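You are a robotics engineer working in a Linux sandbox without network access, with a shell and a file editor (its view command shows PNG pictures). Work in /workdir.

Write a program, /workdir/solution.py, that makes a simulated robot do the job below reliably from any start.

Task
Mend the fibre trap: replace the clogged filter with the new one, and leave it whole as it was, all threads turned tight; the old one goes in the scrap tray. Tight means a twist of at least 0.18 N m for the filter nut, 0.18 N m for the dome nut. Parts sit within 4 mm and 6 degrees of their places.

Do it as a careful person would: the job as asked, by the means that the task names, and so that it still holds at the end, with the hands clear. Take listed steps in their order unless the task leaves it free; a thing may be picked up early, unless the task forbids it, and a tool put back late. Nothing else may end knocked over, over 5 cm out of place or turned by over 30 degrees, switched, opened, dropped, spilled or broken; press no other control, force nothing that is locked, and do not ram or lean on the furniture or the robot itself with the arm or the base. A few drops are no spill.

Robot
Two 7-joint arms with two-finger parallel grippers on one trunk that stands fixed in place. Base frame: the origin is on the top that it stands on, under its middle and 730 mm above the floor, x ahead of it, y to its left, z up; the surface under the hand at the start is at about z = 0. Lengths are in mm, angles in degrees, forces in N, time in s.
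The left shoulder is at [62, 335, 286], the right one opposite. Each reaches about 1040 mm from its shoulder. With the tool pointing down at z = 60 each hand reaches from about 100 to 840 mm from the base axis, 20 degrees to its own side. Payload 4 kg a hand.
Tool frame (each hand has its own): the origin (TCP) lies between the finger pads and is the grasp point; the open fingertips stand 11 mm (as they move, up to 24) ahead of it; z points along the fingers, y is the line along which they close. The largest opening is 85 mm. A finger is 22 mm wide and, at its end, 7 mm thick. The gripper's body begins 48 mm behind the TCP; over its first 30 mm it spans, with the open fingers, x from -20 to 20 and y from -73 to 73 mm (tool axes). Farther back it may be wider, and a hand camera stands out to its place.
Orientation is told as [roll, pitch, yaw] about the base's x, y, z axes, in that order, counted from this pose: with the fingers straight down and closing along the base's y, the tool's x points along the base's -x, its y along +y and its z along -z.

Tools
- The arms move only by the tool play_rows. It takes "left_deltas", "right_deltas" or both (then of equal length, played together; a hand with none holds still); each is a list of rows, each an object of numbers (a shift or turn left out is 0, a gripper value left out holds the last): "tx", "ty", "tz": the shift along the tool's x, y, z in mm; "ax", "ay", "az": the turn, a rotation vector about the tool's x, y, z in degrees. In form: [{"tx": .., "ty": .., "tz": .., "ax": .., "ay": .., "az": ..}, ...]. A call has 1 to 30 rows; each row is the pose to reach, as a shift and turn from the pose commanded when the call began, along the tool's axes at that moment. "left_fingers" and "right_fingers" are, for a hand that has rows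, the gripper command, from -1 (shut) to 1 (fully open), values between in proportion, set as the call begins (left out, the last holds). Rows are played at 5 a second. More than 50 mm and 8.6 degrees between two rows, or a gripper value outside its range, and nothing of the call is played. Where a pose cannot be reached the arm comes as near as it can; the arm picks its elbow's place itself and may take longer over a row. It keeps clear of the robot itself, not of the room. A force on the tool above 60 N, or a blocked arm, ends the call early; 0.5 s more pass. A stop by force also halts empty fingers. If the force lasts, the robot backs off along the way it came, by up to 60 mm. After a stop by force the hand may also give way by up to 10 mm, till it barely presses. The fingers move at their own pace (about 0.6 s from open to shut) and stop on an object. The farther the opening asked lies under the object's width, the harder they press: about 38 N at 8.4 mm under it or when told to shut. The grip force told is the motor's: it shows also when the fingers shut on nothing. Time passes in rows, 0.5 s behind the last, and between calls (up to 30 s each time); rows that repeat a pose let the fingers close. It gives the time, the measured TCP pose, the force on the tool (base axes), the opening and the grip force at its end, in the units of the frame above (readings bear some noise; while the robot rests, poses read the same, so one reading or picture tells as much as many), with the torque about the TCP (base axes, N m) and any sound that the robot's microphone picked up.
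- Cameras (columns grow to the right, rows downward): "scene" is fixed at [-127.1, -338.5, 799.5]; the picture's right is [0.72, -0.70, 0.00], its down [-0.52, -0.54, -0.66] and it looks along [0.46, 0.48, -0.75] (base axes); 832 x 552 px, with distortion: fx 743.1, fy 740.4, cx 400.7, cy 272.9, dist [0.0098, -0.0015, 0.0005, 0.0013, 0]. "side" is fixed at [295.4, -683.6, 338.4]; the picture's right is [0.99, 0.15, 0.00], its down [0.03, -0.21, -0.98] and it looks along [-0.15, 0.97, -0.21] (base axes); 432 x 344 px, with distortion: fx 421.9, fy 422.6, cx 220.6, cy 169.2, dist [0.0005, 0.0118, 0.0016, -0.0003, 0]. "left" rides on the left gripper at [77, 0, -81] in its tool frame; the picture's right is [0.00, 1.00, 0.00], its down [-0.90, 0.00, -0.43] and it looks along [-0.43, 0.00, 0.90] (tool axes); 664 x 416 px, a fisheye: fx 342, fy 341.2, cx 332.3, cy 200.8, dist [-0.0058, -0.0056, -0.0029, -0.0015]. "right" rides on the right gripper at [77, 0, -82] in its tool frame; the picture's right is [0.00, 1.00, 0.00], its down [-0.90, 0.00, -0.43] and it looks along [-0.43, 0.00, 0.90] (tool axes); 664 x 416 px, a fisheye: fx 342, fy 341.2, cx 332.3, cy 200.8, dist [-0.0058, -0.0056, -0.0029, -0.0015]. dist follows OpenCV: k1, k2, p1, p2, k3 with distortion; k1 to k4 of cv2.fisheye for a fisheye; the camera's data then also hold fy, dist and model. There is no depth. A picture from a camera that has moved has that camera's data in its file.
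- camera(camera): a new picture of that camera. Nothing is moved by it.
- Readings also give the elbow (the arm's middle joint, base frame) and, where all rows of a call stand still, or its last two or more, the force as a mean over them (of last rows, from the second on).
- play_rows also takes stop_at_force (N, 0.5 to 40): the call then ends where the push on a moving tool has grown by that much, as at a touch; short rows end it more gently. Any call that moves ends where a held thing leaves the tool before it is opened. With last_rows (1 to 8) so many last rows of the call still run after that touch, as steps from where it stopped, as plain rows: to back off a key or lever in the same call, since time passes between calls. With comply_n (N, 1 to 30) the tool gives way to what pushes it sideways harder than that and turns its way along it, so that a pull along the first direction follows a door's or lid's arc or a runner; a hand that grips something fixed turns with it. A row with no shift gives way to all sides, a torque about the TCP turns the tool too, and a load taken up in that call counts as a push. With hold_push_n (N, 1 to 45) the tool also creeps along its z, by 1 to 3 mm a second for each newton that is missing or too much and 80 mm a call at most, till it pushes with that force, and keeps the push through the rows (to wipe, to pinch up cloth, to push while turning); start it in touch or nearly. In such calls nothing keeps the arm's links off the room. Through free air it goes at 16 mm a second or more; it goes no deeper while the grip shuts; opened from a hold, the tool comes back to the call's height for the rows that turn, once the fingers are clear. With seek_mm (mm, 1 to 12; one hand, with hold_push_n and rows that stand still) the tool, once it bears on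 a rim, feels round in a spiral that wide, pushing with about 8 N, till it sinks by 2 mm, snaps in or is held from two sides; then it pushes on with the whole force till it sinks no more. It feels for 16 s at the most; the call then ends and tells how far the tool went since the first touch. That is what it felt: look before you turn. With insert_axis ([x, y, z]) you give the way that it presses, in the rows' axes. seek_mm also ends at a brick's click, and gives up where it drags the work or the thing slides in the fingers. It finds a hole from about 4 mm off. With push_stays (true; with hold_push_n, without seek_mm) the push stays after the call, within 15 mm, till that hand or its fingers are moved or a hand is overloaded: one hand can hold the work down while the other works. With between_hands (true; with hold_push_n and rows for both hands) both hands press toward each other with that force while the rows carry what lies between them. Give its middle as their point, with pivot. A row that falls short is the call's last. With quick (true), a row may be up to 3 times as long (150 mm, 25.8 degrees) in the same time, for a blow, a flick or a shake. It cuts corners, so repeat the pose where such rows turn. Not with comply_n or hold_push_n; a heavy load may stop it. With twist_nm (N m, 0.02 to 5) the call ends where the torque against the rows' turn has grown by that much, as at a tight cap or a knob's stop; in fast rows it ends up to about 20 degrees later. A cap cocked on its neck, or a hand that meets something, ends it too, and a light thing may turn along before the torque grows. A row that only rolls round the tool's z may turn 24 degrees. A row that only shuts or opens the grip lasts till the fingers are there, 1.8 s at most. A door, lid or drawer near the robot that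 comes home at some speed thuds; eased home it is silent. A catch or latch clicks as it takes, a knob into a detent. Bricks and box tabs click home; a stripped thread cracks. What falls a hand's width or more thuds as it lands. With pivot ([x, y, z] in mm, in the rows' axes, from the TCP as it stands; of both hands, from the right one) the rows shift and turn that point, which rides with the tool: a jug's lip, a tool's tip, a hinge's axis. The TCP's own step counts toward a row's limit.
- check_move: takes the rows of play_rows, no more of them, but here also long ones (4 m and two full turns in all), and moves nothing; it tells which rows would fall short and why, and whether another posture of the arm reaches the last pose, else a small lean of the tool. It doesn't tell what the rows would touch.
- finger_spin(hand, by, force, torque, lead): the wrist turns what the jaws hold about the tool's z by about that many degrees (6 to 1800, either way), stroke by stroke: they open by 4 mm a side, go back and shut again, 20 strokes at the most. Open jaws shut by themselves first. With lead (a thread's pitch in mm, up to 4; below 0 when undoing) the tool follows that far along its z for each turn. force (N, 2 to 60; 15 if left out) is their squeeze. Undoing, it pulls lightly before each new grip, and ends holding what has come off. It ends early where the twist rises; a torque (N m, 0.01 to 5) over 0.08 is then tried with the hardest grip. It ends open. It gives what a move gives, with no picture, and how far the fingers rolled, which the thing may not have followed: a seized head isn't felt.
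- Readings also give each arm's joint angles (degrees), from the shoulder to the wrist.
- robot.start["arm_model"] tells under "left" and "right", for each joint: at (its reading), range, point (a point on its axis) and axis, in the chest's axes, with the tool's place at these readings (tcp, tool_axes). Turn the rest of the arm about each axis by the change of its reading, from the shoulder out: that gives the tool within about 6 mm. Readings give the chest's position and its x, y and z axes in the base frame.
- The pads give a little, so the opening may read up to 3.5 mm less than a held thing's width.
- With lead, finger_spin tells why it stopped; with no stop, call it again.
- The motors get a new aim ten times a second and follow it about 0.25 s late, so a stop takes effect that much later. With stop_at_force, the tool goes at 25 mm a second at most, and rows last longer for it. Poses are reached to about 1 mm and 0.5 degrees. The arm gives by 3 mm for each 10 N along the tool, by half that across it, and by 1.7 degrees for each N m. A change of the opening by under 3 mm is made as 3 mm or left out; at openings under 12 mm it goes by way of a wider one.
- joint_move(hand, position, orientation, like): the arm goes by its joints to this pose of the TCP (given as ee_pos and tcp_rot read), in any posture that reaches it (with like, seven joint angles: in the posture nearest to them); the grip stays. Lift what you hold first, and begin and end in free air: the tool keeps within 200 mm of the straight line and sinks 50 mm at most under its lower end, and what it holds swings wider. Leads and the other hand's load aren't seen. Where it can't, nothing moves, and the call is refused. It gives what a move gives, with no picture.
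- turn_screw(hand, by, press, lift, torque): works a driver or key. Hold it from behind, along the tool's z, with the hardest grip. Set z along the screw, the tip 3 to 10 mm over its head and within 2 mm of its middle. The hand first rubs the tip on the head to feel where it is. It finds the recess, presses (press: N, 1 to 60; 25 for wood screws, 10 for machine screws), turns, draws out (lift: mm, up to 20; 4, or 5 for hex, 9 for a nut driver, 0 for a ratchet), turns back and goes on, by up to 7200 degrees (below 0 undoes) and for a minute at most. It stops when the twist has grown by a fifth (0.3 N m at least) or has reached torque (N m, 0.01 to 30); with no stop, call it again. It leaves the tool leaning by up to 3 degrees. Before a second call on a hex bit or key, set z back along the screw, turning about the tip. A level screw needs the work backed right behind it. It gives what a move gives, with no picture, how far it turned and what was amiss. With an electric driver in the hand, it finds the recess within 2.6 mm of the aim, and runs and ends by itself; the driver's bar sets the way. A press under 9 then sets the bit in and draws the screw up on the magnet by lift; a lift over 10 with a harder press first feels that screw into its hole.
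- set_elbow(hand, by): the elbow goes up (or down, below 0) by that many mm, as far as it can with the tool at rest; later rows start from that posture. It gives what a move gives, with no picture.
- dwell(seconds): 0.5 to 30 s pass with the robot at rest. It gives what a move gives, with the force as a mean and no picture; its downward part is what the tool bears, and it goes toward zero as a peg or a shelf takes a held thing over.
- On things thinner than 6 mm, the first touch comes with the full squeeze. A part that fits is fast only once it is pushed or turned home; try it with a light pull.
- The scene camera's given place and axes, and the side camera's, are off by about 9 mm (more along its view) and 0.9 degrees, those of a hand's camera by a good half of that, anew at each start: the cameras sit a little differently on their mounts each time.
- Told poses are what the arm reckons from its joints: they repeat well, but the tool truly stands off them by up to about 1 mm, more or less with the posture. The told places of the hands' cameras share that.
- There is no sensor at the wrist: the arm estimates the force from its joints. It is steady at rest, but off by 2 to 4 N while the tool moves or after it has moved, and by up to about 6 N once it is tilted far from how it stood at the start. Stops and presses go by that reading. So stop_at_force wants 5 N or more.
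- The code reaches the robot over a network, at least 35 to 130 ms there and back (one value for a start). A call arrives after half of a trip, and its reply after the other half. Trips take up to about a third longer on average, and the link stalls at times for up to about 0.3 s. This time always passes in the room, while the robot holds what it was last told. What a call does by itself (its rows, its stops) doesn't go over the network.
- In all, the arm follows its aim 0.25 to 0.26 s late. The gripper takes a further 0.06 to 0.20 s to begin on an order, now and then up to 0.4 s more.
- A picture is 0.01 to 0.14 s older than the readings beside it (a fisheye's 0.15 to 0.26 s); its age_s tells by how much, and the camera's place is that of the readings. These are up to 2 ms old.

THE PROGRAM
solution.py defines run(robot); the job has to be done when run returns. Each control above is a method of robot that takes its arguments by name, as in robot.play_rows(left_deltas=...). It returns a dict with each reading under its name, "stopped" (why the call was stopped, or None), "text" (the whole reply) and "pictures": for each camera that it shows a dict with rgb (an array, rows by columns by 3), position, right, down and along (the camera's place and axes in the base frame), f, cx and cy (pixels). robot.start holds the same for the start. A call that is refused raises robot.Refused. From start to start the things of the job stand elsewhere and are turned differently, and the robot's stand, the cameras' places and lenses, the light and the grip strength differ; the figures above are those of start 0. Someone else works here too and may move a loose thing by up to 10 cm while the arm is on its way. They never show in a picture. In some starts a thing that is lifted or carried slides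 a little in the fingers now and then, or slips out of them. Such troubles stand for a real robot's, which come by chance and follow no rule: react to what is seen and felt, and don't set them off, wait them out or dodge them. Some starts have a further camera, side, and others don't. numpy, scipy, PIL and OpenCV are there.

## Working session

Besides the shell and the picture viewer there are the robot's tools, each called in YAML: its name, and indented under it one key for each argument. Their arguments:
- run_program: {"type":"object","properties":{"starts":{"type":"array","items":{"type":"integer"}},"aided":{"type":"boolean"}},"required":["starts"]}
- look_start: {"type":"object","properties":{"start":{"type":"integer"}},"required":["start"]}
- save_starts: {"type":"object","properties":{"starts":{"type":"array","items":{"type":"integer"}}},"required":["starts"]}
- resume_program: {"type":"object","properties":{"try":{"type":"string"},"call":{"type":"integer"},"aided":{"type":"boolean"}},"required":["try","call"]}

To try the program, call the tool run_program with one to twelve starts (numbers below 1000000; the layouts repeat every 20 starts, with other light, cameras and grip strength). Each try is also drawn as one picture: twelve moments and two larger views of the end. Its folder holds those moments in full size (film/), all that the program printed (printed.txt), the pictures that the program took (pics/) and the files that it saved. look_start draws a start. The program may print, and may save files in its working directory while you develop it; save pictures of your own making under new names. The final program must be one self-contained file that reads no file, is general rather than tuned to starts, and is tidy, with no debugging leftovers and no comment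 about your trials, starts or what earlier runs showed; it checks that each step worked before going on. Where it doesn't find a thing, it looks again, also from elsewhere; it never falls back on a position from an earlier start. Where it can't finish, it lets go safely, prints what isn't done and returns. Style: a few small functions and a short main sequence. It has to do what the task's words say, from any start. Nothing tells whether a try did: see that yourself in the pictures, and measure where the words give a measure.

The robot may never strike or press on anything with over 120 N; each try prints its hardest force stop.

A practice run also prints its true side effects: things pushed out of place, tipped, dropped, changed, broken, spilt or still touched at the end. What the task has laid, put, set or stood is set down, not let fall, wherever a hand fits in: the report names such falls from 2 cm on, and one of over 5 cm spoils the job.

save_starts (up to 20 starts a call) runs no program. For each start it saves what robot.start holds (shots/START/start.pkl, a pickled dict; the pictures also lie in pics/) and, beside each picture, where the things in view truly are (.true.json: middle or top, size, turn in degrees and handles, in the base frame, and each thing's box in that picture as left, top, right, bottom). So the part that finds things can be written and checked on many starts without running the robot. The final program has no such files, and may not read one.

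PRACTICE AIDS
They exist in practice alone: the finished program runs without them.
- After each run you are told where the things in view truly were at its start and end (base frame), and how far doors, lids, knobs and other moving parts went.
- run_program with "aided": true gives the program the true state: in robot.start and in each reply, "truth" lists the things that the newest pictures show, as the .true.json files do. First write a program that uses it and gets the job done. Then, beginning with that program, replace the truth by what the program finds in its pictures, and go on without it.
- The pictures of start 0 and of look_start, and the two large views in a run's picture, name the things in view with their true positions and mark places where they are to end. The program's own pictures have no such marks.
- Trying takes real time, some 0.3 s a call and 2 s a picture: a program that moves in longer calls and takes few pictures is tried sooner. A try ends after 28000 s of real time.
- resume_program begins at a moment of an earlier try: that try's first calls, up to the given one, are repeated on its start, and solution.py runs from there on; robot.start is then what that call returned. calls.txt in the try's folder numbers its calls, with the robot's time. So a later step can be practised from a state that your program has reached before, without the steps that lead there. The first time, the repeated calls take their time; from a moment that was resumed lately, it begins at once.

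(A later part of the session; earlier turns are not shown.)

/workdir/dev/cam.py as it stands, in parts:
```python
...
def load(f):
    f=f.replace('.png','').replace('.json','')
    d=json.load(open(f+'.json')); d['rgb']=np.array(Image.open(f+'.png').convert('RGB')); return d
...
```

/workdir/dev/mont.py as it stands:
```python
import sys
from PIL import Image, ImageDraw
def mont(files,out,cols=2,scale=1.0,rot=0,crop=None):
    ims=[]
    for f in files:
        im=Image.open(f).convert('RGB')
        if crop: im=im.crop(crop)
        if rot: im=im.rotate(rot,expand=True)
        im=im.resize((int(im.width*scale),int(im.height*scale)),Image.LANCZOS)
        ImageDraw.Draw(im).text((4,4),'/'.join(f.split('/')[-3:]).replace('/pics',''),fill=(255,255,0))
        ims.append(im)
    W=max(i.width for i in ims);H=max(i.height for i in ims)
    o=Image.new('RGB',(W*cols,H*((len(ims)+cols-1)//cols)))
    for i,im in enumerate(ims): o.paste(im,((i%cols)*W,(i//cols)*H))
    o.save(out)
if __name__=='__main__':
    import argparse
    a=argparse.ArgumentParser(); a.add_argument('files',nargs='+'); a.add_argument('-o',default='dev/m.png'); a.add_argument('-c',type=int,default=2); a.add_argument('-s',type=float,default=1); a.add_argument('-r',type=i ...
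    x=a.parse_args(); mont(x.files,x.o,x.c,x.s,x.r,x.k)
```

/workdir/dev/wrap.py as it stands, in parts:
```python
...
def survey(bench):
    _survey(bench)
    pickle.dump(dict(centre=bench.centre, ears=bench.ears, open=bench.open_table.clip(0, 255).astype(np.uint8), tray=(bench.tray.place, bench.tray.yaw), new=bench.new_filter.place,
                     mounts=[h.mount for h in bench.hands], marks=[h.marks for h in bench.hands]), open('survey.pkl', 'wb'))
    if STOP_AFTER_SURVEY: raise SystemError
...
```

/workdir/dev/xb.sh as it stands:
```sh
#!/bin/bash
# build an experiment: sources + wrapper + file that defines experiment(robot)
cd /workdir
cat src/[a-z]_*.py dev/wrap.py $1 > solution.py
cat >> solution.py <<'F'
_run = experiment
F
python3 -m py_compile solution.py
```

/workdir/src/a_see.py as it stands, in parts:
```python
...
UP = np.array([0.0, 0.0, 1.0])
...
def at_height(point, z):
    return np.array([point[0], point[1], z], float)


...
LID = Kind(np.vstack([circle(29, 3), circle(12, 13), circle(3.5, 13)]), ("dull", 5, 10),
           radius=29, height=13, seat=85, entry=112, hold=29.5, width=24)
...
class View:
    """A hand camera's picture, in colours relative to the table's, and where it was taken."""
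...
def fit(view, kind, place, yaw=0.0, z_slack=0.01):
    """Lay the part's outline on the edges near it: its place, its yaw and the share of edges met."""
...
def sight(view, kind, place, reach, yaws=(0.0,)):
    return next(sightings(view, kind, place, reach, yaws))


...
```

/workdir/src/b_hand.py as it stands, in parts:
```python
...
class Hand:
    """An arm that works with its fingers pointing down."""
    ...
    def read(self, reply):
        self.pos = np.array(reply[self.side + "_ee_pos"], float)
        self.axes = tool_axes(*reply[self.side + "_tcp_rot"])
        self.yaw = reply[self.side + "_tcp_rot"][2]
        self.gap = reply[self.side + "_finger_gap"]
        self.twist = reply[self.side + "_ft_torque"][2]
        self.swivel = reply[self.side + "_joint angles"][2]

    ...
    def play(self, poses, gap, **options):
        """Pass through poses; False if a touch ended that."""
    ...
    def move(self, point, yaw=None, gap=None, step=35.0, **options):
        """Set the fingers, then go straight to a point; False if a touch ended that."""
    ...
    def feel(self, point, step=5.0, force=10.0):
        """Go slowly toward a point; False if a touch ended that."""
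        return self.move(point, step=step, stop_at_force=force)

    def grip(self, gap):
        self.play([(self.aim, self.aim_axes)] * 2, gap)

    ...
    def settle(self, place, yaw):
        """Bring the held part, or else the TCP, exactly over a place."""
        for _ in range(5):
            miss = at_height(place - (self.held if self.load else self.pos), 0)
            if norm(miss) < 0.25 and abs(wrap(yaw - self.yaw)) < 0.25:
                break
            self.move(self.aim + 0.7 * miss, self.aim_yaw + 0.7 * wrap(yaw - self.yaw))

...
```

```bash
cd /workdir; cut -c1-200 runs/022_start26/log.txt | grep -v "truth \(new\|scrap\|fibre\|dome\|trap\|filter nut\|cla\|str\)"; echo; cut -c1-200 runs/020_start26/log.txt | grep -v "truth \(new\|scrap\|fibre\|dome\|trap\|filter nut\|cla\|str\)" | head -16; ls runs/022_start26/pics | grep png
```

```text
      truth foam sleeve [237.0, -70.0, 50.0] yaw -90.0 tilt 0 [16.0, 85.0]
      truth filter lid [238.0, -70.0, 91.0] yaw -90.0 tilt 0 [85.0, 98.0]
#2 t1104.8 R 4x[-0.0, 0.0, -19.9, 0.0]  -> [237.9, -70.3, 135.1] [0.0, 0.0, -90.0] F[0.0, 0.3, -0.1] Tz 0.0 gap 24.0/33.5 j[-18, 124, 25]
      truth foam sleeve [238.0, -70.0, 71.0] yaw -90.0 tilt 0 [37.0, 106.0]
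      truth filter lid [238.0, -70.0, 112.0] yaw -90.0 tilt 0 [106.0, 119.0]
#3 camera right
#4 t1106.4 R 5x[0.0, 0.0, 19.9, 0.0]  -> [237.6, -69.8, 124.8] [0.0, 0.0, -89.9] F[-3.1, -4.8, 27.9] Tz 0.02 gap 24.0/33.7 j[-17, 125, 24]
      truth foam sleeve [237.0, -70.0, 62.0] yaw -90.0 tilt 0 [28.0, 97.0]
      truth filter lid [238.0, -70.0, 103.0] yaw -90.0 tilt 0 [97.0, 110.0]
#5 t1107.3 R 2x[0.0, 0.0, -19.9, 0.0]  -> [237.5, -70.4, 134.6] [0.0, -0.1, -90.0] F[0.8, 1.5, 1.1] Tz 0.11 gap 24.0/33.5 j[-18, 124, 25]
      truth foam sleeve [237.0, -70.0, 72.0] yaw -90.0 tilt 0 [38.0, 107.0]
      truth filter lid [238.0, -70.0, 113.0] yaw -90.0 tilt 0 [107.0, 120.0]
#6 camera right
#7 t1108.9 R 5x[0.0, 0.0, 19.9, 0.0]  -> [237.7, -70.3, 124.9] [0.0, 0.0, -90.0] F[-3.0, -4.3, 29.0] Tz 0.18 gap 24.0/33.9 j[-18, 125, 24]
#8 t1109.7 R 1x[0.0, 0.0, -19.9, 0.0]  -> [237.6, -70.0, 133.9] [0.0, -0.1, -90.0] F[1.3, 1.3, 0.7] Tz -0.03 gap 24.0/33.7 j[-18, 124, 24]
      truth foam sleeve [237.0, -70.0, 71.0] yaw -90.0 tilt 0 [37.0, 106.0]
#9 camera right
#10 t1111.3 R 5x[0.0, 0.0, 19.9, 0.0]  -> [237.9, -70.1, 125.1] [0.0, 0.0, -90.0] F[-2.1, -3.5, 29.2] Tz 0.14 gap 24.0/33.7 j[-18, 125, 24]
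#11 t1112.0 R 1x[0.0, 0.0, -19.9, 0.0]  -> [237.5, -70.3, 134.3] [0.0, -0.1, -90.0] F[0.6, 0.8, 0.1] Tz -0.15 gap 24.0/34.3 j[-18, 124, 24]
#12 camera right
#13 t1113.6 R 5x[0.0, 0.0, 19.9, 0.0]  -> [237.8, -70.2, 124.7] [0.0, 0.0, -90.0] F[-2.1, -4.2, 27.9] Tz 0.09 gap 24.0/33.7 j[-18, 125, 24]
#14 t1115.2 R 5x[0.0, 0.0, -19.9, 0.0]  -> [237.5, -70.3, 134.4] [0.0, -0.1, -90.1] F[0.8, 1.1, -0.7] Tz -0.02 gap 24.0/33.6 j[-18, 124, 24]
#15 camera right
#16 t1116.8 R 5x[0.0, 0.0, 19.9, 0.0]  -> [237.8, -70.0, 125.0] [0.0, 0.0, -90.0] F[-2.8, -4.9, 27.0] Tz 0.08 gap 24.0/34.4 j[-18, 125, 24]

      truth foam sleeve [237.0, -70.0, 50.0] yaw -90.0 tilt 0 [16.0, 85.0]
      truth filter lid [238.0, -70.0, 91.0] yaw -90.0 tilt 0 [85.0, 98.0]
#2 t1104.8 R 2x[0.0, 0.0, 0.0, 0.0] {'gap': 74.0} -> [237.6, -70.2, 114.2] [0.0, -0.1, -90.0] F[1.2, 1.5, 1.5] Tz 0.15 gap 74.0/0.1 j[-17, 126, 23]
      truth foam sleeve [237.0, -70.0, 51.0] yaw -90.0 tilt 0 [16.0, 85.0]
      truth filter lid [238.0, -70.0, 92.0] yaw -90.0 tilt 0 [85.0, 98.0]
#3 t1105.9 R 3x[0.0, 0.0, 14.0, 0.0]  -> [238.0, -70.2, 100.3] [0.0, -0.1, -90.0] F[1.3, 1.0, 0.8] Tz 0.07 gap 74.0/0.3 j[-16, 127, 22]
#4 t1107.1 R 2x[0.0, 0.0, 0.0, 0.0] {'gap': 50.0} -> [237.7, -70.2, 100.6] [-0.1, -0.1, -90.0] F[0.5, 0.9, 1.0] Tz 0.11 gap 58.0/27.4 j[-16, 127, 22]
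      truth foam sleeve [238.0, -70.0, 51.0] yaw -90.0 tilt 0 [16.0, 85.0]
#5 camera right
#6 t1110.3 R 13x[0.0, 0.0, -124.0, 0.0]  -> [237.6, -70.6, 224.7] [0.1, 0.1, -90.0] F[0.5, 1.8, -0.6] Tz -0.05 gap 57.6/25.5 j[-20, 115, 30]
      truth filter lid [238.0, -70.0, 217.0] yaw -85.0 tilt 0 [210.0, 224.0]
#7 camera right
      truth clogged filter [237.0, -70.0, 48.0] yaw -90.0 tilt 0 [14.0, 82.0]
#8 t1112.8 R 9x[300.6, -37.6, -0.3, 45.0]  -> [200.3, 230.0, 225.2] [-0.4, 0.2, -135.0] F[1.8, 1.0, 1.3] Tz 0.11 gap 57.6/26.1 j[-10, 63, -35]
      truth filter lid [201.0, 231.0, 218.0] yaw -130.0 tilt 0 [211.0, 224.0]
#9 camera right
560_right.png
563_right.png
566_right.png
569_right.png
572_right.png
```

```bash
cd /workdir; cat > dev/y5.py <<'E'
def sl(robot, tag):
    robot.camera(camera='right')
    T = {t['name']: t for t in robot.truth}
    print(tag, *[(n[:8], T[n]['centre'][:2], T[n]['foot_top_z'][0], T[n]['yaw'], T[n]['tilt']) for n in ('filter lid', 'foam sleeve', 'clogged filter') if n in T])
def experiment(robot):
    robot.start = robot.dwell(seconds=0.5)
    h = Hand(robot, 'right'); p = h.pos.copy()
    h.grip(72); h.feel(at_height(p, 73), 3, 8)
    h.grip(0); sl(robot, 'grip %s' % h.gap)
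    print(h.feel(at_height(p, 150), 4, 15)); sl(robot, 'up %s' % h.gap)
    h.move(at_height(p, 225))
    h.move(np.array([200., 230, 225]), -135); sl(robot, 'far %s' % h.gap)
    h.feel(np.array([200., 230, 67])); h.feel(np.array([200., 230, 54]), 1.5, 7); sl(robot, 'down %s' % h.pos)
    h.grip(72); h.move(at_height(h.aim, 110), step=10); sl(robot, 'free')
    h.feel(at_height(h.aim, 57), 3); h.grip(0); h.move(at_height(h.aim, 225)); h.move(at_height(p, 225), -90); sl(robot, 'back %s' % h.gap)
    h.feel(at_height(p, 145)); h.settle(p, -90); print(h.feel(at_height(p, 70), 1.5, 7)); sl(robot, 'in %s' % h.pos)
    h.grip(72); h.move(p, step=10); sl(robot, 'free')
    h.grip(0)
    for z in (20, 40, 60, 80, 110): h.move(p + z*UP, step=10); sl(robot, 'boss up')
    h.move(np.array([200., 230, 225]), -135); sl(robot, 'far')
E
dev/xb.sh dev/y5.py
```

```text
(no output)
```

resume_program:
  try: "018_start26"
  call: 502
  aided: true

```text
start 26: the program ran to its end; ended at 1171 s after 48 calls; force stops 0; side effects: ft disc is still touched; picture: runs/023_start26/film.png
truly, at the start (base frame, mm): new filter middle [62.0, -156.0, 34.0], turned -102.0 degrees; foam sleeve middle [237.0, -70.0, 51.0], turned -90.0 degrees; filter lid middle [237.0, -70.0, 92.0], turned -90.0 degrees; trap dome middle [237.0, -70.0, 106.0], turned -90.0 degrees; filter nut middle [237.0, -70.0, 105.0], turned -90.0 degrees; dome nut middle [237.0, 18.0, 63.0], turned -90.0 degrees; dome nut middle [237.0, -158.0, 63.0], turned -90.0 degrees; scrap tray top [322.0, 246.0, 4.0], turned -67.0 degrees; fibre trap leaflet middle [510.0, -71.0, 133.0], turned -89.0 degrees; scrap tray middle [322.0, 246.0, 15.0], turned -67.0 degrees; clamp bar middle [247.0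, -427.0, 21.0], turned 0.0 degrees; clamp bar middle [247.0, -475.0, 21.0], turned 0.0 degrees; heating strip middle [247.0, -520.0, 19.0], turned 0.0 degrees; strip holder middle [247.0, -493.0, 9.0], turned -90.0 degrees; insulating bar middle [247.0, -562.0, 25.0], turned 0.0 degrees
truly, at the end (base frame, mm): new filter middle [62.0, -156.0, 34.0], turned -102.0 degrees; foam sleeve middle [199.0, 230.0, 35.0], turned -134.0 degrees; filter lid middle [200.0, 231.0, 200.0], turned -134.0 degrees; trap dome middle [148.0, 141.0, 56.0], turned -15.0 degrees; filter nut middle [220.0, -269.0, 7.0], turned 84.0 degrees; dome nut middle [310.0, 100.0, 7.0], turned -7.0 degrees; dome nut middle [290.0, -250.0, 7.0], turned 25.0 degrees; clogged filter middle [237.0, -70.0, 48.0], turned -90.0 degrees; scrap tray top [322.0, 246.0, 4.0], turned -67.0 degrees; scrap tray middle [322.0, 246.0, 15.0], turned -67.0 degrees
grip 57.2 ('filter l', [238.0, -70.0], 85.0, -90.0, 1) ('foam sle', [238.0, -70.0], 16.0, -90.0, 1)
True
up 57.2 ('filter l', [237.0, -70.0], 162.0, -90.0, 1) ('foam sle', [238.0, -70.0], 93.0, -90.0, 1) ('clogged ', [237.0, -70.0], 14.0, -90.0, 0)
far 57.2 ('filter l', [200.0, 230.0], 236.0, -135.0, 1) ('foam sle', [201.0, 230.0], 167.0, -135.0, 1) ('clogged ', [237.0, -70.0], 14.0, -90.0, 0)
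down [199.9 230.3  57.6] ('filter l', [200.0, 230.0], 69.0, -135.0, 1) ('foam sle', [200.0, 230.0], 0.0, -135.0, 1)
free ('filter l', [200.0, 230.0], 69.0, -135.0, 0) ('foam sle', [200.0, 230.0], 0.0, -135.0, 0) ('clogged ', [237.0, -70.0], 14.0, -90.0, 0)
back 57.2 ('filter l', [238.0, -70.0], 235.0, -90.0, 0) ('foam sle', [199.0, 230.0], 0.0, -134.0, 0) ('clogged ', [237.0, -70.0], 14.0, -90.0, 0)
False
in [237.7 -70.1  85.8] ('filter l', [238.0, -70.0], 97.0, -90.0, 0) ('foam sle', [199.0, 230.0], 0.0, -134.0, 0) ('clogged ', [237.0, -70.0], 14.0, -90.0, 0)
free ('filter l', [237.0, -70.0], 82.0, -90.0, 0) ('foam sle', [199.0, 230.0], 0.0, -134.0, 0) ('clogged ', [237.0, -70.0], 14.0, -90.0, 0)
boss up ('filter l', [237.0, -69.0], 102.0, -90.0, 0) ('foam sle', [199.0, 230.0], 0.0, -134.0, 0) ('clogged ', [237.0, -70.0], 14.0, -90.0, 0)
boss up ('filter l', [237.0, -69.0], 122.0, -90.0, 0) ('foam sle', [199.0, 230.0], 0.0, -134.0, 0) ('clogged ', [237.0, -70.0], 14.0, -90.0, 0)
boss up ('filter l', [238.0, -69.0], 142.0, -90.0, 0) ('foam sle', [199.0, 230.0], 0.0, -134.0, 0) ('clogged ', [237.0, -70.0], 14.0, -90.0, 0)
boss up ('filter l', [237.0, -69.0], 162.0, -90.0, 0) ('foam sle', [199.0, 230.0], 0.0, -134.0, 0) ('clogged ', [237.0, -70.0], 14.0, -90.0, 0)
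boss up ('filter l', [237.0, -69.0], 192.0, -90.0, 0) ('foam sle', [199.0, 230.0], 0.0, -134.0, 0) ('clogged ', [237.0, -70.0], 14.0, -90.0, 0)
far ('filter l', [200.0, 231.0], 194.0, -134.0, 0) ('foam sle', [199.0, 230.0], 0.0, -134.0, 0) ('clogged ', [237.0, -70.0], 14.0, -90.0, 0)
calls 48 t 1170.6 cpu 0
```

```bash
cd /workdir; for s in 26 25 24; do echo == $s; awk '/>> remove . lid/{f=1} f' runs/018_start$s/log.txt | grep -v "truth \(new\|scrap\|fibre\|dome\|trap\|filter nut\|cla\|str\|hea\|ins\)" | grep -v camera | awk '/>> lift/{f=1} f' | cut -c1-170 | head -34; done
```

```text
== 26
>> lift right lid @501
#502 t1102.4 R 2x[0.0, 0.0, 0.0, 0.0] {'gap': 0.0} -> [237.7, -70.1, 114.4] [0.0, -0.1, -90.0] F[1.0, 1.6, 1.5] Tz 0.15 gap 24.0/34.3 j[-17, 126, 23]
      truth foam sleeve [237.0, -70.0, 50.0] yaw -90.0 tilt 0 [16.0, 85.0]
      truth filter lid [238.0, -70.0, 91.0] yaw -90.0 tilt 0 [85.0, 98.0]
#503 t1105.0 R 10x[0.0, 0.0, -37.0, 0.0] {'stop_at_force': 15} -> [238.0, -69.9, 151.6] [0.0, -0.1, -90.1] F[-0.5, 0.0, 0.1] Tz -0.06 gap 24.0/33.6 j[-19, 122, 26]
      truth foam sleeve [238.0, -69.0, 88.0] yaw -90.0 tilt 0 [53.0, 122.0]
      truth filter lid [238.0, -69.0, 129.0] yaw -90.0 tilt 0 [122.0, 135.0]
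      truth foam sleeve [238.0, -70.0, 87.0] yaw -90.0 tilt 0 [53.0, 122.0]
      truth filter lid [238.0, -70.0, 128.0] yaw -90.0 tilt 0 [122.0, 135.0]
      truth clogged filter [238.0, -70.0, 48.0] yaw -90.0 tilt 0 [14.0, 82.0]
   see LID check_load r 12 [238.81 -70.22 121.9 ] yaw 0.0 q 0.60 d [0.81 0.03 0.  ] err [ 0.81 -0.22 -0.1 ] tyaw -90.0 tilt 0
   load lid hang [ 0.13  0.91 29.4 ] skew 90.00 free [ 1.41  0.78 27.43] share 0.63 gap 24.0
>> set_down . right @505
<< choose . lid [right] [[  70.   -400.16    0.  ] [  70.   -390.16    0.  ] [  70.   -380.16    0.  ] ... [ 310.    239.84    0.  ] [ 310.    249.84    0.  ] [ 310.    2
#506 t1107.3 R 2x[0.0, 0.0, -63.4, 0.0]  -> [237.9, -70.2, 215.4] [0.0, -0.1, -90.1] F[2.0, 1.7, 1.8] Tz 0.09 gap 24.0/33.7 j[-20, 116, 30]
      truth foam sleeve [238.0, -70.0, 151.0] yaw -90.0 tilt 0 [117.0, 186.0]
      truth filter lid [238.0, -70.0, 193.0] yaw -90.0 tilt 0 [186.0, 199.0]
#507 t1109.1 R 6x[0.0, -0.7, 0.4, 44.9]  -> [237.2, -70.3, 214.4] [0.0, 0.0, -135.0] F[2.1, 0.4, 0.7] Tz -0.02 gap 24.0/33.6 j[-15, 116, -13]
      truth foam sleeve [237.0, -70.0, 151.0] yaw -135.0 tilt 0 [116.0, 185.0]
      truth filter lid [237.0, -70.0, 192.0] yaw -135.0 tilt 0 [185.0, 198.0]
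#508 t1111.4 R 9x[185.9, -238.4, 0.0, 0.0]  -> [200.2, 230.3, 214.3] [0.1, 0.0, -134.9] F[0.6, 1.0, 0.8] Tz 0.11 gap 24.0/33.6 j[-14, 63, -37]
      truth foam sleeve [201.0, 231.0, 150.0] yaw -135.0 tilt 0 [116.0, 185.0]
      truth filter lid [201.0, 230.0, 191.0] yaw -135.0 tilt 0 [185.0, 198.0]
#509 t1112.2 R 1x[-0.5, 0.2, -0.7, 0.0]  -> [199.8, 229.4, 215.6] [0.0, 0.0, -134.9] F[0.6, 0.9, 0.5] Tz -0.12 gap 24.0/33.6 j[-14, 64, -37]
      truth foam sleeve [200.0, 230.0, 152.0] yaw -135.0 tilt 0 [117.0, 186.0]
      truth filter lid [200.0, 229.0, 193.0] yaw -135.0 tilt 0 [186.0, 199.0]
#510 t1112.9 R 1x[0.0, 0.0, 0.0, 0.0]  -> [199.7, 229.4, 215.2] [0.0, 0.0, -134.9] F[0.6, 0.8, 0.3] Tz -0.11 gap 24.0/33.9 j[-14, 64, -37]
      truth foam sleeve [200.0, 230.0, 151.0] yaw -135.0 tilt 0 [117.0, 186.0]
      truth filter lid [200.0, 229.0, 192.0] yaw -135.0 tilt 0 [186.0, 199.0]
   see TRAY watch r 8 [321.9  246.22  -0.  ] yaw -67.3 q 0.33 d [ 0.66  1.62 -0.  ] err [-0.1   0.22 -0.  ] tyaw -67.0 tilt 0
   see TRAY locate r 115 [321.9  246.22  -0.  ] yaw -67.3 q 0.33 d [ 0.66  1.62 -0.  ] err [-0.1   0.22 -0.  ] tyaw -67.0 tilt 0
   see TRAY locate r 115 [306.85 216.99  -0.  ] yaw -37.8 q 0.23 d [-14.39 -27.61  -0.  ] err [-15.15 -29.01  -0.  ] tyaw -67.0 tilt 0
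<< locate . scrap tray [.] 115 0.65 = False cpu 0.3
   see DOME_NUT watch r 8 [311.25  99.67   0.  ] yaw -0.0 q 0.86 d [ 0.23 -0.23  0.  ] err [ 1.25 -0.33  0.  ] tyaw -7.0 tilt 0
== 25
>> lift right lid @492
#493 t1084.6 R 2x[0.0, 0.0, 0.0, 0.0] {'gap': 0.0} -> [235.8, 30.9, 114.3] [0.3, 0.0, -90.0] F[0.3, -0.3, 0.4] Tz 0.0 gap 24.0/37.9 j[-17, 110, 13]
      truth foam sleeve [237.0, 30.0, 50.0] yaw -90.0 tilt 0 [16.0, 85.0]
      truth filter lid [236.0, 30.0, 91.0] yaw -90.0 tilt 0 [85.0, 98.0]
#494 t1087.2 R 10x[0.0, 0.0, -37.0, 0.0] {'stop_at_force': 15} -> [235.9, 31.4, 151.6] [0.2, 0.1, -90.0] F[0.8, -0.7, 0.5] Tz -0.01 gap 24.0/38.0 j[-19, 108, 15]
      truth foam sleeve [237.0, 31.0, 88.0] yaw -90.0 tilt 0 [53.0, 122.0]
      truth filter lid [237.0, 31.0, 129.0] yaw -90.0 tilt 0 [122.0, 135.0]
      truth foam sleeve [237.0, 30.0, 87.0] yaw -90.0 tilt 0 [53.0, 122.0]
      truth filter lid [236.0, 30.0, 128.0] yaw -90.0 tilt 0 [122.0, 135.0]
      truth clogged filter [237.0, 30.0, 48.0] yaw -90.0 tilt 0 [14.0, 82.0]
   see LID check_load r 12 [234.7   29.84 121.9 ] yaw 0.0 q 0.54 d [-0.81 -1.47 -0.  ] err [-1.3  -0.16 -0.1 ] tyaw -90.0 tilt 0
   load lid hang [-1.46 -1.2  29.3 ] skew 90.00 free [-1.91 -1.14 29.86] share 0.56 gap 24.0
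>> set_down . right @496
<< choose . lid [right] [[  70.   -299.92    0.  ] [  70.   -289.92    0.  ] [  70.   -279.92    0.  ] ... [ 310.    340.08    0.  ] [ 310.    350.08    0.  ] [ 310.    3
#497 t1089.5 R 2x[0.0, 0.0, -63.4, 0.0]  -> [235.5, 30.6, 215.5] [0.2, 0.0, -90.0] F[0.6, -0.2, 0.1] Tz -0.07 gap 24.0/37.5 j[-21, 102, 17]
      truth foam sleeve [237.0, 30.0, 152.0] yaw -90.0 tilt 0 [117.0, 186.0]
      truth filter lid [236.0, 30.0, 193.0] yaw -90.0 tilt 0 [186.0, 199.0]
#498 t1092.8 R 14x[-0.5, 0.7, 0.5, 105.0]  -> [236.5, 30.6, 214.9] [-0.1, -0.2, 165.0] F[-0.5, -1.2, -0.7] Tz -0.13 gap 24.0/37.4 j[0, 102, -78]
      truth foam sleeve [236.0, 30.0, 151.0] yaw 165.0 tilt 0 [116.0, 186.0]
      truth filter lid [236.0, 31.0, 192.0] yaw 165.0 tilt 0 [185.0, 199.0]
#499 t1094.6 R 6x[-110.5, -156.7, 0.0, 0.0]  -> [170.4, 210.2, 214.0] [0.0, -0.1, 165.2] F[0.5, -0.9, 0.8] Tz -0.03 gap 24.0/37.3 j[0, 71, -92]
      truth foam sleeve [170.0, 210.0, 150.0] yaw 165.0 tilt 0 [116.0, 185.0]
      truth filter lid [170.0, 210.0, 191.0] yaw 165.0 tilt 0 [185.0, 198.0]
#500 t1095.4 R 1x[-0.4, 0.2, -1.0, 0.0]  -> [169.1, 210.7, 215.3] [-0.1, -0.1, 165.2] F[1.0, -0.6, 0.7] Tz 0.0 gap 24.0/38.1 j[0, 71, -92]
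      truth foam sleeve [169.0, 211.0, 152.0] yaw 165.0 tilt 0 [117.0, 187.0]
      truth filter lid [169.0, 211.0, 193.0] yaw 165.0 tilt 0 [186.0, 199.0]
#501 t1096.1 R 1x[0.0, 0.0, 0.0, 0.0]  -> [169.2, 210.6, 215.0] [-0.1, -0.1, 165.2] F[1.0, -0.7, 0.7] Tz -0.01 gap 24.0/37.9 j[0, 71, -92]
      truth foam sleeve [169.0, 210.0, 151.0] yaw 165.0 tilt 0 [117.0, 186.0]
      truth filter lid [169.0, 211.0, 192.0] yaw 165.0 tilt 0 [186.0, 199.0]
      truth foam sleeve [169.0, 210.0, 152.0] yaw 165.0 tilt 0 [117.0, 186.0]
   see TRAY watch r 8 [336.22 337.6   -0.  ] yaw -86.0 q 0.34 d [-7.25  0.16 -0.  ] err [-6.78 -1.4  -0.  ] tyaw -86.0 tilt 0
   see TRAY locate r 115 [336.3  337.72  -0.  ] yaw -86.2 q 0.34 d [-7.18  0.28 -0.  ] err [-6.7  -1.28 -0.  ] tyaw -86.0 tilt 0
   see TRAY locate r 115 [352.26 348.92  -0.  ] yaw -175.7 q 0.29 d [ 8.78 11.48  0.  ] err [ 9.26  9.92 -0.  ] tyaw -86.0 tilt 0
<< locate . scrap tray [.] 115 0.65 = False cpu 0.3
== 24
>> lift right lid @492
#493 t1109.4 R 2x[0.0, 0.0, 0.0, 0.0] {'gap': 0.0} -> [237.6, -20.1, 114.7] [0.1, 0.0, -90.2] F[1.1, 1.0, -1.9] Tz 0.11 gap 24.0/31.1 j[-17, 118, 17]
      truth foam sleeve [238.0, -20.0, 51.0] yaw -90.0 tilt 0 [16.0, 85.0]
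      truth filter lid [238.0, -20.0, 92.0] yaw -90.0 tilt 0 [85.0, 98.0]
#494 t1112.0 R 10x[0.0, 0.0, -37.0, 0.0] {'stop_at_force': 15} -> [237.6, -20.6, 151.9] [0.1, 0.0, -90.2] F[1.5, 2.2, -2.0] Tz 0.05 gap 24.0/30.5 j[-19, 116, 19]
      truth foam sleeve [238.0, -21.0, 88.0] yaw -90.0 tilt 0 [53.0, 122.0]
      truth filter lid [238.0, -21.0, 129.0] yaw -90.0 tilt 0 [122.0, 136.0]
      truth filter lid [237.0, -21.0, 129.0] yaw -90.0 tilt 0 [122.0, 135.0]
      truth clogged filter [237.0, -20.0, 48.0] yaw -90.0 tilt 0 [14.0, 82.0]
   see LID check_load r 12 [238.16 -21.11 121.9 ] yaw -0.0 q 0.57 d [ 0.49 -0.36  0.  ] err [ 1.16 -0.11 -0.1 ] tyaw -90.0 tilt 0
   load lid hang [-0.51  0.71 29.7 ] skew 90.20 free [ 0.49  0.72 28.04] share 0.64 gap 24.0
>> set_down . right @496
<< choose . lid [right] [[  70.   -350.63    0.  ] [  70.   -340.63    0.  ] [  70.   -330.63    0.  ] ... [ 310.    289.37    0.  ] [ 310.    299.37    0.  ] [ 310.    3
#497 t1114.5 R 2x[0.0, 0.0, -63.1, 0.0]  -> [237.7, -20.2, 215.3] [0.1, 0.0, -90.2] F[1.5, 1.0, -1.3] Tz 0.05 gap 24.0/31.2 j[-21, 109, 23]
      truth foam sleeve [238.0, -20.0, 151.0] yaw -90.0 tilt 0 [117.0, 186.0]
      truth filter lid [238.0, -20.0, 192.0] yaw -90.0 tilt 0 [186.0, 199.0]
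#498 t1118.3 R 16x[-0.4, -0.3, 0.3, 120.1]  -> [237.5, -21.0, 214.6] [0.0, 0.1, 150.1] F[2.0, 1.4, 0.0] Tz 0.15 gap 24.0/30.8 j[-2, 110, -90]
      truth foam sleeve [237.0, -21.0, 150.0] yaw 150.0 tilt 1 [115.0, 185.0]
      truth filter lid [237.0, -21.0, 192.0] yaw 150.0 tilt 0 [185.0, 198.0]
#499 t1120.7 R 8x[-239.9, -80.9, 0.0, 0.0]  -> [69.8, 169.8, 214.2] [0.0, 0.0, 150.1] F[0.4, 2.8, -0.2] Tz 0.23 gap 24.0/30.4 j[-4, 83, -120]
      truth foam sleeve [171.0, 136.0, 41.0] yaw -94.0 tilt 165 [-2.0, 83.0]
      truth filter lid [70.0, 170.0, 191.0] yaw 150.0 tilt 0 [185.0, 198.0]
#500 t1121.5 R 1x[0.4, 0.3, -0.8, 0.0]  -> [70.8, 168.6, 215.5] [0.0, -0.1, 150.1] F[0.4, 2.7, -1.2] Tz 0.18 gap 24.0/30.5 j[-4, 83, -120]
      truth filter lid [71.0, 168.0, 193.0] yaw 150.0 tilt 0 [186.0, 199.0]
#501 t1122.3 R 1x[0.0, 0.0, 0.0, 0.0]  -> [70.7, 168.7, 215.2] [0.0, 0.0, 150.1] F[0.3, 3.0, -1.1] Tz 0.2 gap 24.0/30.4 j[-4, 83, -120]
      truth filter lid [71.0, 169.0, 192.0] yaw 150.0 tilt 0 [186.0, 199.0]
      truth filter lid [70.0, 169.0, 192.0] yaw 150.0 tilt 0 [186.0, 199.0]
   see TRAY watch r 8 [263.95 231.7   -0.  ] yaw -92.4 q 0.30 d [-1.35  0.82  0.  ] err [-1.05 -1.3  -0.  ] tyaw -92.0 tilt 0
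   see TRAY locate r 115 [263.95 231.7   -0.  ] yaw -92.4 q 0.30 d [-1.35  0.82  0.  ] err [-1.05 -1.3  -0.  ] tyaw -92.0 tilt 0
   see TRAY locate r 115 [257.38 213.08  -0.  ] yaw -92.4 q 0.21 d [ -7.92 -17.8    0.  ] err [ -7.62 -19.92  -0.  ] tyaw -92.0 tilt 0
<< locate . scrap tray [.] 115 0.65 = False cpu 0.2
   see DOME_NUT watch r 8 [119.04 150.15   0.  ] yaw -0.0 q 0.78 d [0.32 0.91 0.  ] err [1.04 0.15 0.  ] tyaw -68.0 tilt 0
   see DOME_NUT watch r 8 [  97.39 -125.95    0.  ] yaw -0.0 q 0.12 d [-0.94 -5.85  0.  ] err [-0.61 -5.95  0.  ] tyaw -8.0 tilt 0
   see DOME_NUT locate r 115 [ 32.37 -92.24   0.  ] yaw 0.0 q 0.34 d [-65.97  27.87   0.  ] err [-65.63  27.76   0.  ] tyaw -8.0 tilt 0
```

```bash
cd /workdir; cat > dev/y6.py <<'E'
def sl(robot, tag):
    robot.camera(camera='right')
    T = {t['name']: t for t in robot.truth}
    print(tag, *[(n[:8], T[n]['centre'][:2], T[n]['foot_top_z'][0], T[n]['yaw'], T[n]['tilt']) for n in ('filter lid', 'foam sleeve') if n in T])
def experiment(robot):
    robot.start = robot.dwell(seconds=0.5)
    h = Hand(robot, 'right'); p = h.pos.copy()
    for f, yaw in ((6, -77), (12, -64), (25, -51), (25, -110)):
        h.play([(h.aim, h.aim_axes)] * 6, None, hold_push_n=f)
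        h.move(h.aim, yaw, hold_push_n=f); sl(robot, 'twist %d' % f)
        h.move(p + 9*UP, step=3); sl(robot, 'boss up'); h.move(p, step=3)
E
dev/xb.sh dev/y6.py
```

```text
(no output)
```

resume_program:
  try: "018_start26"
  call: 502
  aided: true

```text
start 26: the program ran to its end; ended at 1126 s after 25 calls; force stops 0; side effects: ft disc is still touched; picture: runs/024_start26/film.png
truly, at the start (base frame, mm): new filter middle [62.0, -156.0, 34.0], turned -102.0 degrees; foam sleeve middle [237.0, -70.0, 51.0], turned -90.0 degrees; filter lid middle [237.0, -70.0, 92.0], turned -90.0 degrees; trap dome middle [237.0, -70.0, 106.0], turned -90.0 degrees; filter nut middle [237.0, -70.0, 105.0], turned -90.0 degrees; dome nut middle [237.0, 18.0, 63.0], turned -90.0 degrees; dome nut middle [237.0, -158.0, 63.0], turned -90.0 degrees; scrap tray top [322.0, 246.0, 4.0], turned -67.0 degrees; fibre trap leaflet middle [510.0, -71.0, 133.0], turned -89.0 degrees; scrap tray middle [322.0, 246.0, 15.0], turned -67.0 degrees; clamp bar middle [247.0, -427.0, 21.0], turned 0.0 degrees; clamp bar middle [247.0, -475.0, 21.0], turned 0.0 degrees; heating strip middle [247.0, -520.0, 19.0], turned 0.0 degrees; strip holder middle [247.0, -493.0, 9.0], turned -90.0 degrees; insulating bar middle [247.0, -562.0, 25.0], turned 0.0 degrees
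truly, at the end (base frame, mm): new filter middle [62.0, -156.0, 34.0], turned -102.0 degrees; foam sleeve middle [237.0, -70.0, 50.0], turned -113.0 degrees; filter lid middle [238.0, -70.0, 91.0], turned -113.0 degrees; trap dome middle [148.0, 141.0, 56.0], turned -15.0 degrees; filter nut middle [220.0, -269.0, 7.0], turned 84.0 degrees; dome nut middle [310.0, 100.0, 7.0], turned -7.0 degrees; dome nut middle [290.0, -250.0, 7.0], turned 25.0 degrees; scrap tray top [322.0, 246.0, 4.0], turned -67.0 degrees; fibre trap leaflet middle [510.0, -71.0, 133.0], turned -89.0 degrees; scrap tray middle [322.0, 246.0, 15.0], turned -67.0 degrees; clamp bar middle [247.0, -427.0, 21.0], turned 0.0 degrees; clamp bar middle [247.0, -475.0, 21.0], turned 0.0 degrees; strip holder middle [247.0, -493.0, 9.0], turned -90.0 degrees
twist 6 ('filter l', [237.0, -70.0], 85.0, -77.0, 0) ('foam sle', [237.0, -70.0], 16.0, -77.0, 0)
boss up ('filter l', [238.0, -70.0], 92.0, -77.0, 0) ('foam sle', [237.0, -70.0], 23.0, -77.0, 0)
twist 12 ('filter l', [238.0, -70.0], 85.0, -64.0, 0) ('foam sle', [237.0, -70.0], 16.0, -64.0, 0)
boss up ('filter l', [237.0, -70.0], 90.0, -64.0, 0) ('foam sle', [237.0, -71.0], 22.0, -64.0, 0)
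twist 25 ('filter l', [238.0, -70.0], 85.0, -55.0, 0) ('foam sle', [237.0, -70.0], 16.0, -55.0, 0)
boss up ('filter l', [237.0, -70.0], 87.0, -55.0, 0) ('foam sle', [237.0, -71.0], 18.0, -55.0, 0)
twist 25 ('filter l', [238.0, -70.0], 85.0, -113.0, 0) ('foam sle', [237.0, -70.0], 16.0, -113.0, 0)
boss up ('filter l', [237.0, -71.0], 85.0, -113.0, 0) ('foam sle', [237.0, -70.0], 16.0, -113.0, 0)
calls 25 t 1125.9 cpu 0
```

```bash
cd /workdir; cat > dev/y7.py <<'E'
def sl(robot, tag):
    robot.camera(camera='right')
    T = {t['name']: t for t in robot.truth}
    print(tag, *[(n[:8], T[n]['centre'][:2], T[n]['foot_top_z'][0], T[n]['yaw'], T[n]['tilt']) for n in ('filter lid', 'foam sleeve') if n in T])
def experiment(robot):
    robot.start = robot.dwell(seconds=0.5)
    h = Hand(robot, 'right'); p = h.pos.copy()
    for z, g in ((100.4, 50), (100.4, 0), (92, 0), (80, 0)):
        h.grip(74); h.move(at_height(p, z), step=5); h.grip(g); gap = h.gap
        h.move(at_height(p, z + 9), step=3); sl(robot, 'rim up %s %s' % (z, gap)); h.move(at_height(p, z), step=3)
        h.grip(74); h.move(p, step=5); h.grip(0)
        h.move(p + 9*UP, step=3); sl(robot, 'boss up'); h.move(p, step=3)
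E
dev/xb.sh dev/y7.py
```

```text
(no output)
```

resume_program:
  try: "018_start26"
  call: 502
  aided: true

```text
start 26: the program ran to its end; ended at 1157 s after 49 calls; force stops 0; side effects: ft disc is still touched; picture: runs/025_start26/film.png
truly, at the start (base frame, mm): new filter middle [62.0, -156.0, 34.0], turned -102.0 degrees; foam sleeve middle [237.0, -70.0, 51.0], turned -90.0 degrees; filter lid middle [237.0, -70.0, 92.0], turned -90.0 degrees; trap dome middle [237.0, -70.0, 106.0], turned -90.0 degrees; filter nut middle [237.0, -70.0, 105.0], turned -90.0 degrees; dome nut middle [237.0, 18.0, 63.0], turned -90.0 degrees; dome nut middle [237.0, -158.0, 63.0], turned -90.0 degrees; scrap tray top [322.0, 246.0, 4.0], turned -67.0 degrees; fibre trap leaflet middle [510.0, -71.0, 133.0], turned -89.0 degrees; scrap tray middle [322.0, 246.0, 15.0], turned -67.0 degrees; clamp bar middle [247.0, -427.0, 21.0], turned 0.0 degrees; clamp bar middle [247.0, -475.0, 21.0], turned 0.0 degrees; heating strip middle [247.0, -520.0, 19.0], turned 0.0 degrees; strip holder middle [247.0, -493.0, 9.0], turned -90.0 degrees; insulating bar middle [247.0, -562.0, 25.0], turned 0.0 degrees
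truly, at the end (base frame, mm): new filter middle [62.0, -156.0, 34.0], turned -102.0 degrees; foam sleeve middle [237.0, -71.0, 50.0], turned -91.0 degrees; filter lid middle [238.0, -70.0, 91.0], turned -91.0 degrees; trap dome middle [148.0, 141.0, 56.0], turned -15.0 degrees; filter nut middle [220.0, -269.0, 7.0], turned 84.0 degrees; dome nut middle [310.0, 100.0, 7.0], turned -7.0 degrees; dome nut middle [290.0, -250.0, 7.0], turned 25.0 degrees; scrap tray top [322.0, 246.0, 4.0], turned -67.0 degrees; fibre trap leaflet middle [510.0, -71.0, 133.0], turned -89.0 degrees; scrap tray middle [322.0, 246.0, 15.0], turned -67.0 degrees; clamp bar middle [247.0, -427.0, 21.0], turned 0.0 degrees; clamp bar middle [247.0, -475.0, 21.0], turned 0.0 degrees; strip holder middle [247.0, -493.0, 9.0], turned -90.0 degrees
rim up 100.4 58.0 ('filter l', [237.0, -69.0], 94.0, -90.0, 0) ('foam sle', [238.0, -69.0], 25.0, -90.0, 0)
boss up ('filter l', [238.0, -70.0], 94.0, -90.0, 0) ('foam sle', [238.0, -70.0], 25.0, -90.0, 0)
rim up 100.4 58.0 ('filter l', [238.0, -70.0], 94.0, -90.0, 0) ('foam sle', [238.0, -70.0], 25.0, -90.0, 0)
boss up ('filter l', [237.0, -70.0], 94.0, -90.0, 0) ('foam sle', [238.0, -71.0], 16.0, -90.0, 0)
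rim up 92 57.6 ('filter l', [237.0, -70.0], 94.0, -90.0, 0) ('foam sle', [238.0, -70.0], 25.0, -90.0, 0)
boss up ('filter l', [238.0, -70.0], 95.0, -89.0, 0) ('foam sle', [237.0, -70.0], 16.0, -89.0, 0)
rim up 80 57.2 ('filter l', [238.0, -70.0], 94.0, -89.0, 0) ('foam sle', [238.0, -71.0], 25.0, -89.0, 0)
boss up ('filter l', [238.0, -70.0], 93.0, -91.0, 0) ('foam sle', [237.0, -71.0], 16.0, -91.0, 0)
calls 49 t 1157.1 cpu 1
```

```bash
cd /workdir; python3 dev/mont.py runs/021_start26/pics/{561,576,579,586}_right.png -o dev/m.png -c 2 -s 0.9
```

```text
(no output)
```

View /workdir/dev/m.png

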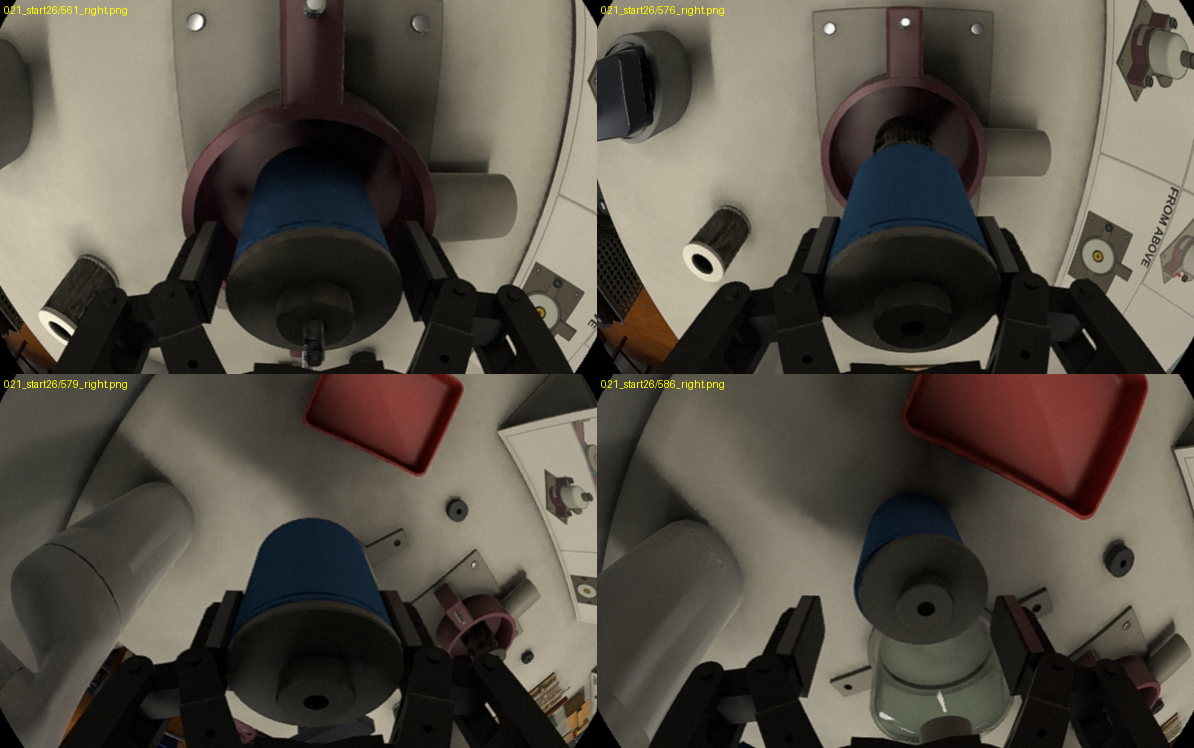

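```bash
cd /workdir; cat > dev/y8.py <<'E'
def sl(robot, tag, h=None):
    v = View(robot.camera(camera='right')['pictures']['right'], MOUNT)
    T = {t['name']: t for t in robot.truth}
    s = ''
    if h:
        q = sight(v, LID, h.pos + 18.5*UP, 12); p, _, sh = fit(v, LID, q.place, 0, 3.0)
        s = 'see %s q %.2f free %s' % ((q.place - h.pos) @ h.axes, q.quality, (p - h.pos) @ h.axes)
    print(tag, *[(T[n]['centre'][:2], T[n]['foot_top_z'][0], T[n]['yaw'], T[n]['tilt']) for n in ('filter lid', 'foam sleeve') if n in T], s)
MOUNT = np.array(%s)
def experiment(robot):
    robot.start = robot.dwell(seconds=0.5)
    h = Hand(robot, 'right'); p = h.pos.copy()
    h.grip(72); print(h.feel(at_height(p, 58), 1.5, 7), h.pos)
    h.move(at_height(p, 66.5), step=3); h.grip(53); sl(robot, 'grip %%s' %% h.gap, h)
    for d in ((0, 1.5), (0, -1.5), (1.5, 0), (0, 0)):
        h.feel(at_height(h.aim, 98), 3, 15); h.settle(p + [*d, 0], -90); sl(robot, 'up %%s' %% (d,), h)
        print(h.feel(at_height(h.aim, 87.5), 1.5, 7), h.pos - p); sl(robot, ' down', h)
    print(h.feel(at_height(h.aim, 64), 1.5, 7), h.pos - p); sl(robot, 'seat', h)
    h.grip(72); h.move(p, step=5); sl(robot, 'free')
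E
python3 - <<'E'
import pickle
m = pickle.load(open('/workdir/runs/018_start26/survey.pkl','rb'))
print(m['mounts'][1], m['marks'][1])
s = open('/workdir/dev/y8.py').read().replace('np.array(%s)', 'np.array(%s)' % list(map(float, m['mounts'][1]))).replace('%%', '%')
open('/workdir/dev/y8.py','w').write(s)
E
dev/xb.sh dev/y8.py
```

```text
[-4.43100112  2.70833265 -5.49309241  0.25837612  0.30602243  0.10274169] [[ 237.78947542   17.91841818   56.00000934]
 [ 237.92735079 -158.31028762   56.00000612]
 [ 237.85841311  -70.19593472   56.00000773]]
```

resume_program:
  try: "018_start26"
  call: 502
  aided: true

```text
start 26: the program ran to its end; ended at 1149 s after 45 calls; force stops 0; side effects: none; picture: runs/026_start26/film.png
truly, at the start (base frame, mm): new filter middle [62.0, -156.0, 34.0], turned -102.0 degrees; foam sleeve middle [237.0, -70.0, 51.0], turned -90.0 degrees; filter lid middle [237.0, -70.0, 92.0], turned -90.0 degrees; trap dome middle [237.0, -70.0, 106.0], turned -90.0 degrees; filter nut middle [237.0, -70.0, 105.0], turned -90.0 degrees; dome nut middle [237.0, 18.0, 63.0], turned -90.0 degrees; dome nut middle [237.0, -158.0, 63.0], turned -90.0 degrees; scrap tray top [322.0, 246.0, 4.0], turned -67.0 degrees; fibre trap leaflet middle [510.0, -71.0, 133.0], turned -89.0 degrees; scrap tray middle [322.0, 246.0, 15.0], turned -67.0 degrees; clamp bar middle [247.0, -427.0, 21.0], turned 0.0 degrees; clamp bar middle [247.0, -475.0, 21.0], turned 0.0 degrees; heating strip middle [247.0, -520.0, 19.0], turned 0.0 degrees; strip holder middle [247.0, -493.0, 9.0], turned -90.0 degrees; insulating bar middle [247.0, -562.0, 25.0], turned 0.0 degrees
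truly, at the end (base frame, mm): new filter middle [62.0, -156.0, 34.0], turned -102.0 degrees; foam sleeve middle [237.0, -72.0, 51.0], turned -88.0 degrees; filter lid middle [240.0, -75.0, 112.0], turned -88.0 degrees; trap dome middle [148.0, 141.0, 56.0], turned -15.0 degrees; filter nut middle [220.0, -269.0, 7.0], turned 84.0 degrees; dome nut middle [310.0, 100.0, 7.0], turned -7.0 degrees; dome nut middle [290.0, -250.0, 7.0], turned 25.0 degrees; clogged filter middle [237.0, -70.0, 48.0], turned -92.0 degrees; scrap tray top [322.0, 246.0, 4.0], turned -67.0 degrees; fibre trap leaflet middle [510.0, -71.0, 133.0], turned -89.0 degrees; scrap tray middle [322.0, 246.0, 15.0], turned -67.0 degrees; clamp bar middle [247.0, -427.0, 21.0], turned 0.0 degrees; clamp bar middle [247.0, -475.0, 21.0], turned 0.0 degrees; strip holder middle [247.0, -493.0, 9.0], turned -90.0 degrees
False [237.9 -69.9  62.7]
grip 57.2 ([237.0, -70.0], 85.0, -90.0, 1) ([238.0, -70.0], 16.0, -90.0, 1) see [ -1.57   0.22 -18.51] q 0.54 free [ -1.48   0.3  -18.65]
up (0, 1.5) ([238.0, -69.0], 116.0, -90.0, 1) ([238.0, -69.0], 47.0, -90.0, 1) see [ -1.85   0.79 -18.51] q 0.61 free [ -0.74   0.78 -19.44]
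True [  0.    1.5 -26.8]
 down ([237.0, -69.0], 106.0, -90.0, 1) ([238.0, -69.0], 37.0, -90.0, 1) see [ -3.2   -0.24 -18.52] q 0.64 free [ -3.49  -0.29 -18.23]
up (0, -1.5) ([239.0, -74.0], 113.0, -78.0, 3) ([238.0, -72.0], 44.0, -89.0, 3) see [ -0.5    1.09 -18.5 ] q 0.58 free [ -0.49   1.28 -18.84]
True [ -0.2  -1.2 -27.2]
 down ([239.0, -75.0], 101.0, -79.0, 15) ([238.0, -72.0], 33.0, -89.0, 3) see [ -7.2    3.15 -18.54] q 0.39 free [ -5.86   2.93 -19.69]
up (1.5, 0) ([240.0, -72.0], 113.0, -79.0, 3) ([239.0, -71.0], 44.0, -88.0, 2) see [ -0.52   0.87 -18.51] q 0.61 free [ -0.04   0.79 -19.08]
True [  1.5   0.3 -26.5]
 down ([241.0, -73.0], 102.0, -79.0, 12) ([239.0, -71.0], 34.0, -88.0, 2) see [-10.1    4.65 -18.55] q 0.42 free [-10.08   4.54 -18.6 ]
up (0, 0) ([238.0, -72.0], 113.0, -79.0, 2) ([238.0, -71.0], 44.0, -88.0, 2) see [ -0.75   0.85 -18.51] q 0.60 free [ -1.11   1.08 -18.03]
True [  0.1  -0.1 -26.7]
 down ([239.0, -74.0], 102.0, -79.0, 14) ([238.0, -71.0], 34.0, -88.0, 2) see [ -6.65   1.89 -18.54] q 0.40 free [ -5.96   1.99 -18.92]
False [ -0.4   0.2 -31.1]
seat ([239.0, -74.0], 97.0, -76.0, 22) ([237.0, -71.0], 29.0, -88.0, 2) see [ -0.12   1.17 -18.5 ] q 0.32 free [ -0.53   1.17 -18.42]
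free ([240.0, -75.0], 78.0, -88.0, 53) ([237.0, -72.0], 16.0, -88.0, 0) 
calls 45 t 1149.4 cpu 1
```

```bash
cd /workdir; cat > dev/y9.py <<'E'
def sl(robot, tag):
    robot.camera(camera='right')
    T = {t['name']: t for t in robot.truth}
    print(tag, *[(T[n]['centre'][:2], T[n]['foot_top_z'][0], T[n]['yaw'], T[n]['tilt']) for n in ('filter lid', 'foam sleeve') if n in T])
def experiment(robot):
    robot.start = robot.dwell(seconds=0.5)
    h = Hand(robot, 'right'); p = h.pos.copy()
    def test():
        h.grip(72); sl(robot, ' open'); h.move(p, -90, step=10); h.grip(0)
        h.move(p + 9*UP, step=3); sl(robot, 'boss up'); h.move(p, step=3); h.grip(72)
    h.grip(72)
    for d in ([2.5, 0, 0], [0, 2.5, 0]):
        q = at_height(p, 66.5); h.move(q, step=8); h.grip(50)
        for s in (1, -1): h.move(q + s*np.array(d), step=1); sl(robot, ' shear')
        h.move(q, step=1); test()
    for z in (100, 90, 76):
        h.move(at_height(p, z), step=8); h.grip(0); sl(robot, ' rim'); test()
E
dev/xb.sh dev/y9.py
```

```text
(no output)
```

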